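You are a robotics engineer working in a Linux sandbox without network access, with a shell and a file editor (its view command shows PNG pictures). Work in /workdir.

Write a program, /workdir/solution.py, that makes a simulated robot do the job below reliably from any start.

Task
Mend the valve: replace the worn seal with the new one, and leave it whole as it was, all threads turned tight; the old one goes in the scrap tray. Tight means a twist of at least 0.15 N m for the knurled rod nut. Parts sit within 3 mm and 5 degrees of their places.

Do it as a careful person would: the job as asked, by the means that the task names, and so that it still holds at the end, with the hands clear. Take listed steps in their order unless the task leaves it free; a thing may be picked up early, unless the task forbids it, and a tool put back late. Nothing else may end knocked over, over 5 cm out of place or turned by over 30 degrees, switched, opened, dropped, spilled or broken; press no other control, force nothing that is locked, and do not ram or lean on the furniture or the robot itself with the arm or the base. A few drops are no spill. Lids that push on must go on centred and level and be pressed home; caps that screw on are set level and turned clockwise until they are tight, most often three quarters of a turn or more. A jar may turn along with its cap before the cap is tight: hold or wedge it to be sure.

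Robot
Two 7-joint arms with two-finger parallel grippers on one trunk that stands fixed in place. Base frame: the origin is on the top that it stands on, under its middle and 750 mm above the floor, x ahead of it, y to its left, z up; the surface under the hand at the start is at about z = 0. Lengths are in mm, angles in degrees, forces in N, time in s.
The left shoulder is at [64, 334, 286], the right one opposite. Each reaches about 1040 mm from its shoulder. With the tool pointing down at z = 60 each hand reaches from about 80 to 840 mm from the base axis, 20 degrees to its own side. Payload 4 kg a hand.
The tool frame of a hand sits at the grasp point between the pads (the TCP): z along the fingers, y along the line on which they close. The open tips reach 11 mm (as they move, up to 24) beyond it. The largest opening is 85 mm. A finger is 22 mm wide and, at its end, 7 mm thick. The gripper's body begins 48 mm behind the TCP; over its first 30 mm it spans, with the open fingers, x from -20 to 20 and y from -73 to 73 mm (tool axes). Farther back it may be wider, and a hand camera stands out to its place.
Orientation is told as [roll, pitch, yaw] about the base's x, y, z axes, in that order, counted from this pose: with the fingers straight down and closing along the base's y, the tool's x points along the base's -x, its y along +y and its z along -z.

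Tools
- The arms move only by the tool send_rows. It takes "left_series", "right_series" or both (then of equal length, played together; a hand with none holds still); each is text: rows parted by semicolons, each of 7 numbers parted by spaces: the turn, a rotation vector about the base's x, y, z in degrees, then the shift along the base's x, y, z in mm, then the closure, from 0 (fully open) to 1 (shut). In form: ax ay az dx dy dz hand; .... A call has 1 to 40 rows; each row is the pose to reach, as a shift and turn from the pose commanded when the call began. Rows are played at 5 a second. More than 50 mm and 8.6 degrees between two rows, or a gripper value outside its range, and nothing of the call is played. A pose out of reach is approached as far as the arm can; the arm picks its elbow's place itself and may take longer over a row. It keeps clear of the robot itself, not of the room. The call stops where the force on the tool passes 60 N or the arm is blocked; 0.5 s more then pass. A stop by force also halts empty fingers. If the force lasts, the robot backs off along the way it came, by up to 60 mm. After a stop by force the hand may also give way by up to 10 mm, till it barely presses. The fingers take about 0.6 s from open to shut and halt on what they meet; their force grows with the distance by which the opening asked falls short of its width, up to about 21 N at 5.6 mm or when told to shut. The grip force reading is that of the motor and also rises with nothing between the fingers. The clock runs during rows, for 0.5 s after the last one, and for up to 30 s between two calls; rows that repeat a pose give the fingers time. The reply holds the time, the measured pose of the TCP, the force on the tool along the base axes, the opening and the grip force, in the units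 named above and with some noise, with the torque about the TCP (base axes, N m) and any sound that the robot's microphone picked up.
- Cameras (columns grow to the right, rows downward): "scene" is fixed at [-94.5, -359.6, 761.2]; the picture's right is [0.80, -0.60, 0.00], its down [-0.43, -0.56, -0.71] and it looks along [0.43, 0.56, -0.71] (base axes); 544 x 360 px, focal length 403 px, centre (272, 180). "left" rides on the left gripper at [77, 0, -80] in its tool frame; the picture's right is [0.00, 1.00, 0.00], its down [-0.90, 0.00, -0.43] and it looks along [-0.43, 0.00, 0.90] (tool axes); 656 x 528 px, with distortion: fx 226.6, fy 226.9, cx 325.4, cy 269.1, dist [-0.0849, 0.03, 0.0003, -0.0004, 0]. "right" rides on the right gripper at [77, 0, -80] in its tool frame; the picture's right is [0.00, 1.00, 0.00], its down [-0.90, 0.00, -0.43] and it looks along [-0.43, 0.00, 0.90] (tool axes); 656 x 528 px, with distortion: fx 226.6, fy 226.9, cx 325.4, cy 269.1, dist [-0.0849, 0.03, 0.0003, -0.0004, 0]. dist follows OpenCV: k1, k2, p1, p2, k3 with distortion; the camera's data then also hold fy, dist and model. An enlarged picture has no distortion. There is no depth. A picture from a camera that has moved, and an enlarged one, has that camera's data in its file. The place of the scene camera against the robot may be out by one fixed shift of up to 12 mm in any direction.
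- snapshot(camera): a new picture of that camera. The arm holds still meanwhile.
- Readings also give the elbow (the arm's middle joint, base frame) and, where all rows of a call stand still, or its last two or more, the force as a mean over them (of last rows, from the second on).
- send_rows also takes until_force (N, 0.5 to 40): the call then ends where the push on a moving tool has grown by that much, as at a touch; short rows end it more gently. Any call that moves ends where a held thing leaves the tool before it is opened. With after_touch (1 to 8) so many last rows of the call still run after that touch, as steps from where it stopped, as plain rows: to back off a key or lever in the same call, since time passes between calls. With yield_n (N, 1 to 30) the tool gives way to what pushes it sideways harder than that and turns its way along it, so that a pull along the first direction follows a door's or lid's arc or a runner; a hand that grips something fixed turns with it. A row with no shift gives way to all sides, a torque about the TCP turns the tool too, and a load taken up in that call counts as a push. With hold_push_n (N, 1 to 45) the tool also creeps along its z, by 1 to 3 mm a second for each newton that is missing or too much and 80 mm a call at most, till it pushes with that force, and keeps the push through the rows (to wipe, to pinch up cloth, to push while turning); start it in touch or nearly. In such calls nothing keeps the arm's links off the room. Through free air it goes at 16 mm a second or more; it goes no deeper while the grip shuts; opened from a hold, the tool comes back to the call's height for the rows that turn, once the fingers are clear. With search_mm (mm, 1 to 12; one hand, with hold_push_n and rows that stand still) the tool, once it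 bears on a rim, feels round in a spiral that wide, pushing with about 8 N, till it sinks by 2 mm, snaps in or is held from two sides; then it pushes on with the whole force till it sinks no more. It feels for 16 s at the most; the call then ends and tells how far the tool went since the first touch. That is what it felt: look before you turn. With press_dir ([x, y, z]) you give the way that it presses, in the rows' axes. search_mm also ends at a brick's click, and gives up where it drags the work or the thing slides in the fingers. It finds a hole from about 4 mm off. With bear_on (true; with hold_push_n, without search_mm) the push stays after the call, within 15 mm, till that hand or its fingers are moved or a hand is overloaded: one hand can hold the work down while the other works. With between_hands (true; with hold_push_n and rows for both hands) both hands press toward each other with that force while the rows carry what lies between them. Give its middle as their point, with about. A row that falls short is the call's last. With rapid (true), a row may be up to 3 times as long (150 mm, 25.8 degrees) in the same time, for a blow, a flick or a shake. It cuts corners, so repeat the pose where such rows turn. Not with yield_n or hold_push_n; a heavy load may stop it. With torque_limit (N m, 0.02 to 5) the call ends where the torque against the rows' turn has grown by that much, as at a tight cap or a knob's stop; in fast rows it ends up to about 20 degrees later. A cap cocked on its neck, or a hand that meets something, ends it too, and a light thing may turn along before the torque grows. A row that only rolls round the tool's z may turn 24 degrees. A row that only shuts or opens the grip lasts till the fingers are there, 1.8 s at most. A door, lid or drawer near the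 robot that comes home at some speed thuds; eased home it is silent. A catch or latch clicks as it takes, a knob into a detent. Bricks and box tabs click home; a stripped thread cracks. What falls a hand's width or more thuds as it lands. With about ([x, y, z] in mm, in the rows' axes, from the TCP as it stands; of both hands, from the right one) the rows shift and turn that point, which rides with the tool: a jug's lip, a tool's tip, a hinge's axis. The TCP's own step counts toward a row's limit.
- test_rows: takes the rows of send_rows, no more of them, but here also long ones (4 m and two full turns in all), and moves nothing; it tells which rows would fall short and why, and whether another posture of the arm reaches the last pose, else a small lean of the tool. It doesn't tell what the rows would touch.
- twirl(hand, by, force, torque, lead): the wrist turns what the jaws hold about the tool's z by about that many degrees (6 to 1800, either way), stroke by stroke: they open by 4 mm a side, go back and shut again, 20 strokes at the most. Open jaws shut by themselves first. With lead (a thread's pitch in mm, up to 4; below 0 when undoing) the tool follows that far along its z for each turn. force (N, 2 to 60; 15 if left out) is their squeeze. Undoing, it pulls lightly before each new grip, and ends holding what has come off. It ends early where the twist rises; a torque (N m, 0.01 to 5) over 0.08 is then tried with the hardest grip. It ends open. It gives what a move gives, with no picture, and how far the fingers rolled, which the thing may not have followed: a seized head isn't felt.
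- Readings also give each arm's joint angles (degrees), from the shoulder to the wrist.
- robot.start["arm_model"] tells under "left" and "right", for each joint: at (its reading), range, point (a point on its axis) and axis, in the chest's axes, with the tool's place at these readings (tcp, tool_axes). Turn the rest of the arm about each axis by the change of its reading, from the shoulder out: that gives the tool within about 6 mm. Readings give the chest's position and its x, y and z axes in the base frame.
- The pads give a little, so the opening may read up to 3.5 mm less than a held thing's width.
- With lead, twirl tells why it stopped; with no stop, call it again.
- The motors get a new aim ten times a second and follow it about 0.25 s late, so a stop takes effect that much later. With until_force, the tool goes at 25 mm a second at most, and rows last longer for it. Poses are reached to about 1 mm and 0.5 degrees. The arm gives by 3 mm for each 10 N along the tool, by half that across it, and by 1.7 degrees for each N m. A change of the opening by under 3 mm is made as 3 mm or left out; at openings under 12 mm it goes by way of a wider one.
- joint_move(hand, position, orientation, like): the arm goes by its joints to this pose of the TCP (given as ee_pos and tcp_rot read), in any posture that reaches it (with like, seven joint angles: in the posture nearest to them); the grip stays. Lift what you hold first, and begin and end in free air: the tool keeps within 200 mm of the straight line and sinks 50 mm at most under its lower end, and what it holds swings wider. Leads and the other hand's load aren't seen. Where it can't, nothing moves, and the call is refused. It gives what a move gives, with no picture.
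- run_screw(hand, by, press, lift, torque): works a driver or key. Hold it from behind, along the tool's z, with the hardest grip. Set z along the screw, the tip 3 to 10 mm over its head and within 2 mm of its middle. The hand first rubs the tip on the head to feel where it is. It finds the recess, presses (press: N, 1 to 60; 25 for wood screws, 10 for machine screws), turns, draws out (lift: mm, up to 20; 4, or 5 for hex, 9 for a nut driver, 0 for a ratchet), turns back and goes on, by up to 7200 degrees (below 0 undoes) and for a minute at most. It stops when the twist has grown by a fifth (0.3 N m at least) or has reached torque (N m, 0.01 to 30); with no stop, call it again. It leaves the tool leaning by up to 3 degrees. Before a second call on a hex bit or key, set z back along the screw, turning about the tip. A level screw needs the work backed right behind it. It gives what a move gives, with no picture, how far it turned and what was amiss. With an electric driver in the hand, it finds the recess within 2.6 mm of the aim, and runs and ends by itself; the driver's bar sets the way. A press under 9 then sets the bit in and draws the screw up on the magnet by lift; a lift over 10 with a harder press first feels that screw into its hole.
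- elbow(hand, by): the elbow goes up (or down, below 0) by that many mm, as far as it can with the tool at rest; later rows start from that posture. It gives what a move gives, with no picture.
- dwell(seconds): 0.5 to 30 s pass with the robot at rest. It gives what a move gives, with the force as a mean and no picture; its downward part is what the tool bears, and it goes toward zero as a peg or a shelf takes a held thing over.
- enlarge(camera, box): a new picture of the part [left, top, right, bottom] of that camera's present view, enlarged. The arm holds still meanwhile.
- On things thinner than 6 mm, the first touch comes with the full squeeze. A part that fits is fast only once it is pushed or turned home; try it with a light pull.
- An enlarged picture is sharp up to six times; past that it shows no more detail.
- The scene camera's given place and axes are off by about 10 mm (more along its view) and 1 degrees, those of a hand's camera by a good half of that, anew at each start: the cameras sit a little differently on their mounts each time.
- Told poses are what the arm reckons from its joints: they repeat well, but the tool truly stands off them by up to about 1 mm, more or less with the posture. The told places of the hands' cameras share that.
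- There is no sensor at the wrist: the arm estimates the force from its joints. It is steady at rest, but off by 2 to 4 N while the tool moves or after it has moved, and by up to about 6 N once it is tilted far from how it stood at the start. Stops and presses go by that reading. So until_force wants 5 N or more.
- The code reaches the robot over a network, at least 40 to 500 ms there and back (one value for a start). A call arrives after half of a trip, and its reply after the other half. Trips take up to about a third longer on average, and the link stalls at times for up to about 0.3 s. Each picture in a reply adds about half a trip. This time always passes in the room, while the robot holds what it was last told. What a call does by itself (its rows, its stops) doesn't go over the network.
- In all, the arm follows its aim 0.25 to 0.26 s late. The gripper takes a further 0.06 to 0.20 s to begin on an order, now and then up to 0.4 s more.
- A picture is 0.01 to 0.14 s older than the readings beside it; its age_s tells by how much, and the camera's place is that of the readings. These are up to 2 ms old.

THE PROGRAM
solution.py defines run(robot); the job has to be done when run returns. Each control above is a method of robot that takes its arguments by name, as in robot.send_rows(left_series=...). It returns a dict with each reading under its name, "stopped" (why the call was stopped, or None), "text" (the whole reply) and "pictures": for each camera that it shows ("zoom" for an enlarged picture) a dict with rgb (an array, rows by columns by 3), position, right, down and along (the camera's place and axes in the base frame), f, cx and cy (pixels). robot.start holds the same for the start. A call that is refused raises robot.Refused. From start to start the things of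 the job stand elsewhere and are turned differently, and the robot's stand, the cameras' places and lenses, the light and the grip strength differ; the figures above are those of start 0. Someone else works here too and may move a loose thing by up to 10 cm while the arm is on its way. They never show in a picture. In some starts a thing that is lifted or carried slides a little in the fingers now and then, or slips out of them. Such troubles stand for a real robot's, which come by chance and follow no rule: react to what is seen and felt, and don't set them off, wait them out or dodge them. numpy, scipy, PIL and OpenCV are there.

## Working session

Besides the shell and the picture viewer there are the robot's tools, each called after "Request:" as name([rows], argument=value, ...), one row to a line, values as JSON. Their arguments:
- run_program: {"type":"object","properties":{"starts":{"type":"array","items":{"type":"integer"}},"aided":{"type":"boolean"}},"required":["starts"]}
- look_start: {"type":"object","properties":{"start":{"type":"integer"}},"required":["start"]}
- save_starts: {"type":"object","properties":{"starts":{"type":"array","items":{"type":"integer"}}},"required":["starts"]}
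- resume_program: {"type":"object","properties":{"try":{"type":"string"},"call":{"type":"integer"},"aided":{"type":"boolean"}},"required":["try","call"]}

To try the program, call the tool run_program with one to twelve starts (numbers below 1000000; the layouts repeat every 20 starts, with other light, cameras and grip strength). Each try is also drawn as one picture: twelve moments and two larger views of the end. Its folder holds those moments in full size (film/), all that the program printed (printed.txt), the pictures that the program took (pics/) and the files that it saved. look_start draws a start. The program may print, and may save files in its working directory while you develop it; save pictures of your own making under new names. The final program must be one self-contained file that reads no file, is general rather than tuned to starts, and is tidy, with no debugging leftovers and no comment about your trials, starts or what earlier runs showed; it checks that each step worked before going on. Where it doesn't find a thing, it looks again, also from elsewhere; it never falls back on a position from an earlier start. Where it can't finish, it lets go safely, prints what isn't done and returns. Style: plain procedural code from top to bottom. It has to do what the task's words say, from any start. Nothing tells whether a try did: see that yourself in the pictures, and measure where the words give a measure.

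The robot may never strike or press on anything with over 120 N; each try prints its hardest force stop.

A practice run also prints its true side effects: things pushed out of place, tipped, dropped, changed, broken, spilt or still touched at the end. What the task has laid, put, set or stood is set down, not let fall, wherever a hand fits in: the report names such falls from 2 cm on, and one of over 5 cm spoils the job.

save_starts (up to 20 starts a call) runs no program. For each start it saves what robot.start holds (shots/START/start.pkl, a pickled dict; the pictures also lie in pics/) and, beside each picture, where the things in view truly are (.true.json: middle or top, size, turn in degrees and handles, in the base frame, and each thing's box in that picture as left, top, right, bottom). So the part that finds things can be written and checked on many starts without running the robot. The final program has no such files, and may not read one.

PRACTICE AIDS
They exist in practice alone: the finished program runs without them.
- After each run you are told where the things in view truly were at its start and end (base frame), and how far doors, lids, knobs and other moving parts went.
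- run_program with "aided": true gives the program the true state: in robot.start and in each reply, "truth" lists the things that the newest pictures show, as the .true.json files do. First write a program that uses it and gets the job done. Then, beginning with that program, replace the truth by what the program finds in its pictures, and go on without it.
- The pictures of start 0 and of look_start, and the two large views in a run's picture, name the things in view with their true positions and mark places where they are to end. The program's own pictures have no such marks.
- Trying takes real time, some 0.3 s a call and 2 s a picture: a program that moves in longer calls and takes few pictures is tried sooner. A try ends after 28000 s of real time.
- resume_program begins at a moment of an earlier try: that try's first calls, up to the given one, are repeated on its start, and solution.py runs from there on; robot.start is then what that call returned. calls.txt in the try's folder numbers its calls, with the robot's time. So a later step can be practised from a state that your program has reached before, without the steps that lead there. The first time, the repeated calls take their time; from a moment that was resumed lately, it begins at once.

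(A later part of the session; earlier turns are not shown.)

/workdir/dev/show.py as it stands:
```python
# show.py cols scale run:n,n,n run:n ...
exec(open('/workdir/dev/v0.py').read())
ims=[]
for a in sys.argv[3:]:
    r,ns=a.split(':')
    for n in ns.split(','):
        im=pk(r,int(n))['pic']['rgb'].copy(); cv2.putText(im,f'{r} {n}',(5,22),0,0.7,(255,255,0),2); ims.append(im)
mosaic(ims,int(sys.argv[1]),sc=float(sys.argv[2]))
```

```bash
cd /workdir; cat > dev/lg.sh <<'E'
#!/bin/bash
# lg.sh run from to : compact log between call numbers
awk -v a=$2 -v b=$3 '{ if ($1 ~ /^[0-9]+$/) n=$1; if (n>=a && n<=b && $2!="enlarge" && $2!="snapshot") print }' /workdir/runs/$1/log.txt | sed -E 's/ q [-0-9]+ [-0-9]+ [-0-9]+ ([-0-9]+)/ j7 \1/; s/ Tz [-0-9.]+//; s/stopped in row ([0-9]+) \([a-z]+ hand\)/STOP\1/; s/send //; s/ t0.0//g; s/^ +/  /' | cut -c1-${4:-150}
E
chmod +x dev/lg.sh; dev/lg.sh 012_start0 246 258 200 | grep -v -E '^  (File|r =|~|return|try|step|park|set_|trav|glide|play|raise|_run)'; echo; dev/lg.sh 012_start5 259 345
```

```text
246 r t551 | 149.8 -70.4 79.9 | 0.0 -0.1 -169.0 F 0.1 -0.2 -1.9 w 60.1 0.0 j7 -99
247 r t552 | 150.0 -69.9 150.0 | 0.0 -0.1 -169.0 F -0.6 -2.2 -2.2 w 60.1 0.0 j7 -83
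248 r t555 | 241.0 71.6 149.6 | -0.3 0.1 -90.3 F -0.8 -2.7 -2.0 w 60.1 0.0 j7 -17
  fit 240.66 71.80 46.00 y90.0 -> 240.88 72.09 46.00 y90.0 q0.90
  look barrel OK [([240.0, 72.0, 60.0], -90.0, 0)]
250 r t556 | 241.0 71.7 149.5 | -0.2 0.1 -89.9 F -0.5 -2.7 -1.5 w 60.1 0.0 j7 -16
251 r t557 | 240.9 72.0 142.9 | -0.2 0.0 -89.9 F -1.0 -2.3 0.3 w 60.1 0.1 j7 -17
252 r until_=10 t558 | 240.7 72.4 135.1 | -0.3 0.1 -89.9 F -0.5 -1.8 -0.2 w 60.1 0.0 j7 -18
253 r until_=8 t562 | 240.7 72.2 77.5 | -0.2 0.0 -89.9 F -0.6 -3.7 0.0 w 60.1 0.2 j7 -22
254 r t563 | 240.5 72.3 77.8 | 0.2 -0.2 -89.9 F -1.3 -1.7 0.0 w 44.1 20.8 j7 -22
>> take_hold right barrel
  fit 240.66 71.80 46.00 y90.0 -> 240.63 71.80 45.48 y90.1 q0.86
  look barrel OK [([240.0, 72.0, 60.0], -90.0, 0)]
  grip 0.39 0.02 -32.32 y-180.0 t0.3
256 r until_=40 t568 | 240.6 72.2 146.9 | 0.2 -0.2 -89.9 F -1.0 0.1 -2.1 w 44.1 21.1 j7 -17
>> park right
257 r t569 | 240.4 71.9 151.1 | 0.2 -0.2 -89.9 F 0.3 -0.1 -2.3 w 44.1 20.5 j7 -17
258 r t572 | 240.4 310.3 151.0 | 0.0 0.1 -166.1 F -0.6 -2.4 -0.7 w 0.0 17.0 j7 -74 heard: thud STOP11: the held thing left the tool; the commanded pose is now the measured one
!! MISHAP the right hand stopped: STOP11: the held thing left the tool; the commanded pose is now the measured one
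Traceback (most recent call last):
<run_path>.Mishap: the right hand stopped: STOP11: the held thing left the tool; the commanded pose is now the measured one


259 r t622 | 359.8 250.4 72.2 | 0.1 0.0 -117.3 F -0.1 -1.5 -3.1 w 53.7 0.2 j7 -23
>> scrap worn seal
>> pick right worn seal
260 r t624 | 359.8 250.4 72.0 | 0.1 0.0 -117.3 F -0.1 -1.5 -3.1 w 43.5 0.0 j7 -23
261 r t626 | 360.0 250.5 150.5 | 0.1 0.0 -117.3 F -0.5 -0.2 -1.8 w 43.5 0.1 j7 -20
262 r t628 | 240.3 121.7 149.9 | 0.1 0.0 -90.2 F -0.5 -0.3 -0.3 w 43.5 0.1 j7 -18
  fit 240.03 121.83 42.00 y-89.9 -> 240.12 121.94 42.00 y-89.9 q0.83
  look worn seal OK [([240.0, 122.0, 49.0], -90.0, 0)]
264 r t629 | 240.3 121.6 149.8 | 0.1 -0.1 -90.3 F -0.6 -0.3 -0.3 w 43.5 0.0 j7 -18
265 r t631 | 239.5 121.8 143.6 | 0.1 -0.1 -89.8 F -0.8 -1.5 0.2 w 43.5 0.1 j7 -18
266 r until_=10 t632 | 239.8 121.6 135.1 | 0.1 -0.1 -89.8 F 0.0 -1.4 1.4 w 43.5 0.1 j7 -18
267 r until_=8 t636 | 239.8 122.0 71.8 | 0.1 -0.1 -89.8 F -1.5 -1.3 1.3 w 43.5 0.0 j7 -22
268 r t637 | 239.9 122.1 72.0 | 0.1 -0.1 -89.8 F -1.5 -1.4 1.5 w 27.9 44.8 j7 -22
>> take_hold right worn seal
  fit 240.03 121.83 42.00 y-89.9 -> 239.89 121.83 41.89 y-89.9 q0.65
  look worn seal OK [([240.0, 122.0, 49.0], -90.0, 0)]
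  grip 0.22 -0.07 -30.12 y-0.1 t0.1
270 r until_=40 t642 | 239.8 121.8 144.3 | 0.1 0.0 -89.8 F -1.9 0.8 -1.1 w 27.9 44.7 j7 -18
271 r t644 | 239.8 121.7 149.7 | 0.1 -0.1 -89.8 F -1.2 -0.3 -1.8 w 27.9 44.8 j7 -17
272 r t647 | 311.0 -143.6 150.1 | -0.2 0.0 -175.4 F -1.2 1.2 -1.3 w 27.9 44.9 j7 -61
  fit 310.93 -143.55 0.00 y-85.2 -> 312.08 -143.53 0.00 y-85.3 q0.89
  look tray OK [([310.0, -143.0, 20.0], -85.0, 0)]
274 r t649 | 312.3 -143.5 149.6 | -0.2 0.0 -175.3 F -1.7 -0.3 -0.9 w 27.9 44.9 j7 -61
275 r t650 | 311.5 -143.8 52.3 | -0.2 0.0 -175.3 F -0.5 0.1 -0.5 w 27.9 44.4 j7 -79
276 r until_=6 t654 | 312.0 -143.0 34.0 | -0.2 0.0 -175.3 F -0.9 -0.8 2.3 w 27.9 44.9 j7 -82 STOP15: the force on the tool changed by as much as was a
277 r t656 | 312.1 -143.0 33.9 | -0.2 0.0 -175.3 F -0.9 -0.9 2.0 w 37.5 0.0 j7 -82
278 r t657 | 311.4 -143.0 74.3 | -0.2 0.1 -175.3 F -0.6 -0.8 -0.3 w 37.5 0.1 j7 -74
>> put_in new seal
>> pick right new seal
279 r t658 | 311.4 -143.0 74.2 | -0.2 0.0 -175.3 F -0.6 -0.8 -0.3 w 43.5 0.0 j7 -74
280 r t660 | 311.7 -143.6 150.1 | -0.2 0.1 -175.3 F -2.7 0.9 -2.4 w 43.5 0.0 j7 -62
281 r t664 | 183.9 -3.8 150.1 | 0.2 -0.1 -75.1 F 0.9 -2.2 -0.7 w 43.5 0.2 j7 -13
  fit 183.89 -4.16 0.00 y0.0 -> 183.38 -3.83 0.00 y0.0 q0.99
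  look new seal OK [([183.0, -4.0, 7.0], 74.0, 0)]
283 r t666 | 183.4 -3.5 150.0 | 0.2 0.0 -75.2 F 1.3 -2.1 -0.8 w 43.5 0.0 j7 -14
284 r t667 | 183.2 -3.9 65.2 | 0.1 0.0 -75.2 F -0.7 -0.7 0.1 w 43.5 0.1 j7 -24
285 r until_=8 t670 | 183.2 -4.3 29.7 | 0.1 0.0 -74.7 F 0.4 -0.7 2.0 w 43.5 0.1 j7 -29
286 r t671 | 183.5 -4.2 30.0 | 0.1 0.0 -74.7 F 0.6 -0.7 2.3 w 27.6 44.8 j7 -29
>> take_hold right new seal
  fit 183.38 -3.83 0.00 y0.0 -> 183.34 -3.84 0.23 y0.0 q0.90
  look new seal OK [([183.0, -4.0, 7.0], 74.0, 0)]
  grip -0.39 -0.11 -29.77 y74.7 t0.1
>> lower_into new seal
288 r t674 | 183.3 -4.0 155.0 | 0.2 0.0 -74.7 F -0.6 -1.8 -1.5 w 27.6 44.4 j7 -12
289 r t676 | 240.1 121.9 154.5 | 0.1 0.1 -89.8 F -0.4 -1.6 -1.2 w 27.6 45.0 j7 -16
  fit 240.04 122.34 124.73 y-15.1 t0.1 -> 240.08 114.98 117.48 y-15.0 t5.9 q0.73
  look new seal OK [([240.0, 122.0, 132.0], 59.0, 0)]
291 r t678 | 240.1 121.0 112.9 | 0.0 0.1 -89.8 F -0.7 -1.0 -0.7 w 27.6 45.2 j7 -19
292 r until_=12 t685 | 240.4 122.0 71.8 | 0.1 0.1 -89.7 F -1.6 -0.7 8.4 w 27.6 44.8 j7 -21
293 r t687 | 240.2 121.9 71.8 | 0.1 0.1 -89.8 F -0.1 0.0 0.5 w 38.4 0.1 j7 -21
294 r t688 | 240.2 121.3 150.4 | 0.1 0.1 -89.8 F 0.1 0.5 -1.3 w 38.4 0.1 j7 -16
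  fit 240.03 121.83 42.00 y-89.9 -> 240.03 121.83 41.85 y-89.9 q0.78
  look new seal OK [([240.0, 122.0, 49.0], 59.0, 0)]
>> put_in barrel
>> pick right barrel
296 r t691 | 240.1 121.3 149.9 | 0.1 0.1 -89.8 F 0.1 0.4 -1.3 w 60.3 0.1 j7 -16
297 r t693 | 360.5 250.2 149.9 | -0.3 -0.2 -117.1 F -1.7 -1.3 -0.4 w 60.3 0.2 j7 -19
  fit 360.25 250.52 0.00 y-117.2 -> 359.80 250.53 0.00 y-117.4 q0.99
  look barrel OK [([360.0, 251.0, 14.0], -117.0, 0)]
299 r t695 | 359.7 250.4 150.4 | -0.2 0.1 -117.3 F -1.6 -0.4 -0.4 w 60.3 0.1 j7 -19
300 r t696 | 360.2 249.9 66.6 | -0.2 0.0 -117.4 F -1.5 -0.7 1.7 w 60.3 0.1 j7 -22
301 r until_=8 t699 | 359.8 250.5 32.0 | -0.2 0.0 -117.3 F -0.1 -1.1 0.3 w 60.3 0.1 j7 -23
302 r t700 | 359.9 250.6 32.3 | -0.2 0.1 -117.3 F -0.1 -0.6 0.3 w 44.1 44.8 j7 -23
>> take_hold right barrel
  fit 359.80 250.53 0.00 y-117.4 -> 359.75 250.56 0.12 y-117.2 q0.99
  look barrel OK [([360.0, 251.0, 14.0], -117.0, 0)]
  grip 0.16 -0.00 -32.18 y0.1 t0.2
>> lower_into barrel
304 r t703 | 360.1 249.9 155.1 | -0.2 0.1 -117.3 F -0.9 -0.5 -1.1 w 44.1 44.6 j7 -19
305 r t705 | 239.9 121.6 155.6 | 0.0 -0.1 -90.2 F -0.8 0.6 -0.9 w 44.1 44.7 j7 -16
  fit 239.90 121.38 123.42 y-90.1 t0.3 -> 239.90 121.08 123.16 y-90.1 t0.3 q0.96
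  look barrel OK [([240.0, 122.0, 137.0], -90.0, 0)]
307 r t707 | 239.6 122.2 139.9 | 0.0 0.0 -90.2 F 0.1 0.1 -1.2 w 44.1 44.9 j7 -17
308 r until_=12 t716 | 240.4 122.6 78.2 | -0.2 0.0 -90.2 F 0.1 -1.9 6.9 w 44.1 44.6 j7 -20
309 r t718 | 240.2 122.5 78.2 | 0.0 -0.1 -90.2 F -0.2 0.4 -0.1 w 53.7 0.1 j7 -20
310 r t719 | 240.0 122.5 150.3 | 0.0 0.0 -90.2 F 0.2 -0.4 0.2 w 53.7 0.0 j7 -16
  fit 240.03 121.83 46.00 y-89.9 -> 240.03 121.83 45.15 y-89.9 q0.90
  look barrel OK [([240.0, 122.0, 60.0], -90.0, 0)]
>> put_in piston
>> pick right piston
312 r t721 | 239.9 122.4 149.6 | 0.0 -0.1 -90.2 F 0.2 -0.4 0.1 w 27.6 0.1 j7 -16
313 r t723 | 260.2 240.7 149.8 | 0.0 0.1 -109.5 F -1.2 -2.0 0.6 w 27.6 0.1 j7 -25
  fit 260.11 240.23 0.00 y-109.5 -> 260.58 240.31 0.00 y-109.5 q0.98
  look piston OK [([260.0, 240.0, 15.0], -110.0, 0)]
315 r t725 | 261.2 240.3 149.9 | 0.0 0.1 -109.5 F -1.9 -0.9 0.4 w 27.6 0.0 j7 -25
316 r t726 | 260.8 239.8 74.9 | 0.0 0.0 -109.5 F -1.4 -0.4 0.3 w 27.6 0.0 j7 -28
317 r until_=8 t729 | 260.7 240.2 39.9 | 0.0 0.0 -109.4 F -1.5 -0.4 0.7 w 27.6 0.1 j7 -29
318 r t730 | 260.7 240.4 40.0 | 0.0 0.1 -109.5 F -1.8 -0.5 0.7 w 12.0 44.7 j7 -29
>> take_hold right piston
  fit 260.58 240.31 0.00 y-109.5 -> 260.63 240.29 0.85 y-109.5 q0.67
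  look piston OK [([260.0, 240.0, 15.0], -110.0, 0)]
  grip 0.19 -0.03 -39.15 y-0.0 t0.1
>> lower_into piston
320 r t733 | 260.7 240.9 159.1 | 0.0 0.0 -109.4 F -1.0 -0.4 -2.0 w 12.0 44.8 j7 -25
321 r t735 | 240.0 121.5 158.9 | 0.0 -0.1 -89.7 F -0.4 0.9 0.2 w 12.0 45.2 j7 -15
322 r until_=10 t736 | 240.1 122.2 154.7 | 0.0 0.0 -89.7 F -0.1 -0.1 0.1 w 12.0 45.3 j7 -15
  fit 240.07 122.01 115.55 y-89.7 t0.1 -> 240.08 120.49 111.70 y-89.7 t2.8 q0.72
  look piston OK [([240.0, 122.0, 129.0], -90.0, 0)]
324 r t738 | 240.0 121.7 122.0 | 0.0 0.0 -89.7 F -0.5 -0.2 0.0 w 12.0 44.8 j7 -17
325 r until_=12 t742 | 240.0 122.7 101.0 | 0.0 0.0 -89.7 F -0.4 -2.0 0.8 w 12.0 44.5 j7 -18 STOP19: the force on the tool changed by as much as was as
326 r t744 | 240.0 122.7 101.0 | 0.0 0.0 -89.7 F -0.3 -1.8 0.7 w 21.6 0.1 j7 -18
327 r t745 | 240.0 122.9 150.4 | 0.0 0.0 -89.7 F 0.0 0.3 -1.1 w 21.6 0.1 j7 -15
  fit 240.03 121.83 61.00 y-89.9 -> 240.03 121.83 61.15 y-89.9 q0.77
  look piston OK [([240.0, 122.0, 76.0], -90.0, 0)]
>> put_in cover
>> pick right cover
329 r t748 | 240.0 122.8 149.9 | 0.0 0.0 -89.7 F 0.0 0.3 -1.1 w 60.9 0.0 j7 -15
330 r t749 | 360.4 60.0 149.6 | 0.1 0.2 -67.4 F -1.3 -0.2 -0.2 w 60.9 0.1 j7 20
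  fit 359.89 60.16 0.00 y-67.4 -> 359.99 60.03 0.00 y-67.4 q0.98
  look cover OK [([360.0, 60.0, 8.0], -68.0, 0)]
332 r t751 | 360.2 60.3 149.9 | 0.2 0.1 -67.4 F -1.2 -0.2 -0.3 w 60.9 0.1 j7 20
333 r t753 | 360.3 59.9 61.8 | 0.0 0.0 -67.4 F -1.1 -0.4 0.8 w 60.9 0.1 j7 15
334 r until_=8 t755 | 360.1 60.5 27.0 | 0.0 0.0 -67.4 F -0.8 -0.6 0.3 w 60.9 0.1 j7 13
335 r t757 | 360.1 60.5 27.2 | 0.0 0.0 -67.4 F -0.5 -0.8 0.5 w 44.1 44.7 j7 13
>> take_hold right cover
  fit 359.99 60.03 0.00 y-67.4 -> 360.20 60.12 -0.30 y-67.4 q0.91
  look cover OK [([360.0, 61.0, 8.0], -67.0, 0)]
  grip 0.39 -0.06 -27.50 y-0.0
>> lower_into cover
337 r t759 | 359.8 59.6 154.8 | 0.0 0.0 -67.4 F 0.0 -1.6 -1.3 w 44.1 44.4 j7 20
338 r t761 | 240.0 122.6 155.1 | 0.0 -0.1 -89.8 F -1.0 -1.3 -0.6 w 44.1 44.3 j7 -14
  fit 239.94 122.16 127.60 y-89.8 t0.1 -> 239.94 122.72 128.21 y-89.8 t0.2 q0.87
  look cover OK [([240.0, 123.0, 136.0], -90.0, 0)]
340 r t763 | 239.5 122.0 135.7 | 0.0 -0.1 -89.8 F -1.3 -1.2 -0.8 w 44.1 45.2 j7 -15
341 r until_=12 t769 | 240.0 122.6 100.9 | 0.0 -0.1 -89.8 F -0.3 -2.3 6.9 w 44.1 45.0 j7 -18
342 r t771 | 239.9 122.6 100.9 | 0.0 -0.2 -89.8 F -0.9 -0.9 0.1 w 54.3 0.1 j7 -18
343 r t773 | 240.0 122.8 150.5 | 0.0 -0.1 -89.8 F -1.0 -1.6 -1.3 w 54.3 0.0 j7 -14
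  fit 240.03 121.83 74.00 y-89.9 -> 240.03 121.83 73.41 y-89.9 q0.76
  look cover OK [([240.0, 122.0, 82.0], -90.0, 0)]
>> screw_on first nut
>> pick right first nut
345 r t775 | 239.9 122.7 150.1 | 0.0 -0.2 -89.8 F -1.1 -1.6 -1.2 w 38.4 0.1 j7 -14
```

```bash
cd /workdir; dev/lg.sh 012_start5 350 368 | grep -v '^  look'; echo ...;  dev/lg.sh 012_start5 369 415 | grep -E 'fit|look|MIS' | cut -c1-110 | sed -E 's/fit [-0-9. ]+y[-0-9.]+ ->//; s/look first nut OK//' | paste - - | cut -c1-150; grep -E ' send r' runs/012_start5/log.txt | awk '$1>=368 && $1<=410 && $25>40' | cut -c1-130 | tail -6; python3 dev/show.py 2 0.7 012_start5:415,290,323,344 2>&1 | tail -1
```

```text
350 r t783 | 151.4 120.5 62.0 | 0.0 0.0 -3.2 F -0.4 -1.2 -0.3 w 38.4 0.1 j7 45
351 r until_=8 t785 | 151.0 120.1 27.4 | 0.0 0.0 -3.2 F -0.8 -0.6 2.2 w 38.4 0.2 j7 42
352 r t787 | 151.2 120.2 27.6 | 0.0 0.0 -3.2 F -0.7 -0.5 2.3 w 21.9 44.7 j7 42
>> take_hold right first nut
  fit 151.26 120.19 0.00 y-108.1 -> 151.26 120.11 -0.07 y-108.1 q0.80
  grip 0.06 -0.08 -27.67 y-104.9
>> lower_into first nut
354 r t789 | 150.6 120.2 155.3 | 0.0 0.0 -3.2 F 0.0 -0.2 -1.6 w 21.9 44.4 j7 50
355 r t791 | 240.5 95.8 155.4 | -0.2 -0.1 7.4 F -1.4 0.1 0.9 w 21.9 44.9 j7 71
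  fit 240.63 95.64 127.73 y-97.5 t0.2 -> 244.80 96.16 123.76 y-97.5 t3.7 q0.86
357 r t792 | 239.9 95.8 135.3 | 0.1 0.3 7.2 F -1.1 -1.3 0.8 w 21.9 44.8 j7 69
358 r until_=12 t796 | 240.0 96.0 123.5 | 0.0 0.2 7.2 F -1.8 -2.5 9.7 w 21.9 45.2 j7 69
359 r hold_p=6 t803 | 240.1 95.8 122.9 | 0.0 0.2 127.0 F -1.9 -2.7 8.0 w 21.9 44.5 j7 -132
  fit 240.06 95.83 96.00 y-89.9 -> 240.06 95.83 95.12 y-89.9 q0.78
361 r t806 | 240.1 95.8 122.9 | 0.0 0.1 127.0 F -1.4 -0.9 1.4 w 30.9 0.2 j7 -131
362 r t813 | 240.1 96.2 119.7 | 0.2 -0.2 7.2 F -0.7 -0.4 -1.2 w 30.9 0.1 j7 71
363 r t814 | 240.2 95.8 119.9 | 0.1 -0.2 7.1 F -1.1 -0.2 -1.3 w 21.6 44.7 j7 71
364 r t819 | 240.0 95.9 119.2 | 0.1 -0.1 127.2 F -0.2 0.7 -0.4 w 21.6 44.6 j7 -131
  fit 240.06 95.83 95.12 y-89.9 -> 240.06 95.83 94.59 y-89.9 q0.76
366 r t822 | 240.0 95.8 119.2 | 0.0 -0.1 127.3 F -0.4 0.1 -0.6 w 31.2 0.0 j7 -131
367 r t829 | 240.3 96.0 121.7 | 0.0 0.2 7.1 F -1.7 -1.8 -1.3 w 31.2 0.2 j7 71
368 r t830 | 240.4 95.9 121.9 | 0.0 0.1 7.0 F -1.4 -1.7 -0.8 w 21.6 44.7 j7 71
...
   240.06 95.83 93.92 y-89.9 q0.75	   [([329.0, 160.0, 7.0], -40.0, 0), ([240.0, 96.0, 101.0], 142.0, 0)]
   240.06 95.83 93.41 y-89.9 q0.78	   [([329.0, 160.0, 7.0], -40.0, 0), ([240.0, 96.0, 100.0], -98.0, 0)]
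   240.06 95.83 92.62 y-89.9 q0.76	   [([329.0, 160.0, 7.0], -40.0, 0), ([240.0, 96.0, 100.0], 23.0, 0)]
   240.06 95.83 91.69 y-89.9 q0.74	   [([329.0, 160.0, 7.0], -40.0, 0), ([240.0, 96.0, 99.0], 143.0, 0)]
   240.06 95.83 91.12 y-89.9 q0.75	   [([329.0, 160.0, 7.0], -40.0, 0), ([240.0, 96.0, 98.0], -97.0, 0)]
   240.06 95.83 90.63 y-89.9 q0.71	   [([329.0, 160.0, 7.0], -40.0, 0), ([240.0, 96.0, 98.0], 23.0, 0)]
   240.06 95.83 89.50 y-89.9 q0.73	   [([329.0, 160.0, 7.0], -40.0, 0), ([240.0, 96.0, 97.0], 143.0, 0)]
   240.06 95.83 89.88 y-89.9 q0.73	   [([329.0, 160.0, 7.0], -40.0, 0), ([240.0, 96.0, 97.0], 118.0, 0)]
   330.13 159.87 0.00 y82.0 q0.95	  look second nut OK [([329.0, 160.0, 7.0], -40.0, 0), ([240.0, 96.0, 97.0], 118.0, 0)]
   330.17 159.76 0.77 y82.0 q0.73	  look second nut NONE [([330.0, 160.0, 7.0], -40.0, 0), ([240.0, 96.0, 97.0], 118.0, 0)]
!! MISHAP the second nut does not show in the fingers	
392 send r t910 | 240.2 95.6 117.7 | 0.0 -0.1 6.9 F -0.4 -0.6 0.3 Tz 0.01 w 30.9 0.0 q 28 -76 60 70
393 send r t911 | 240.2 95.9 117.9 | -0.2 -0.1 6.9 F -0.8 0.1 0.8 Tz 0.05 w 21.6 45.5 q 28 -76 60 70
397 send r t926 | 240.2 95.7 117.8 | 0.1 0.0 7.1 F -1.5 -0.7 0.8 Tz -0.04 w 31.5 0.1 q 28 -76 60 70
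398 send r t927 | 240.4 95.8 118.0 | 0.1 0.0 7.0 F -1.4 -0.2 1.0 Tz -0.05 w 21.6 44.8 q 28 -76 60 70
402 send r t942 | 239.8 95.8 116.1 | 0.0 0.0 7.0 F -0.5 -1.8 0.3 Tz 0.12 w 31.5 0.1 q 28 -76 60 70
403 send r t944 | 239.9 96.0 116.4 | 0.0 0.0 7.0 F -0.3 -0.4 0.2 Tz 0.0 w 21.9 44.7 q 28 -76 60 70
```

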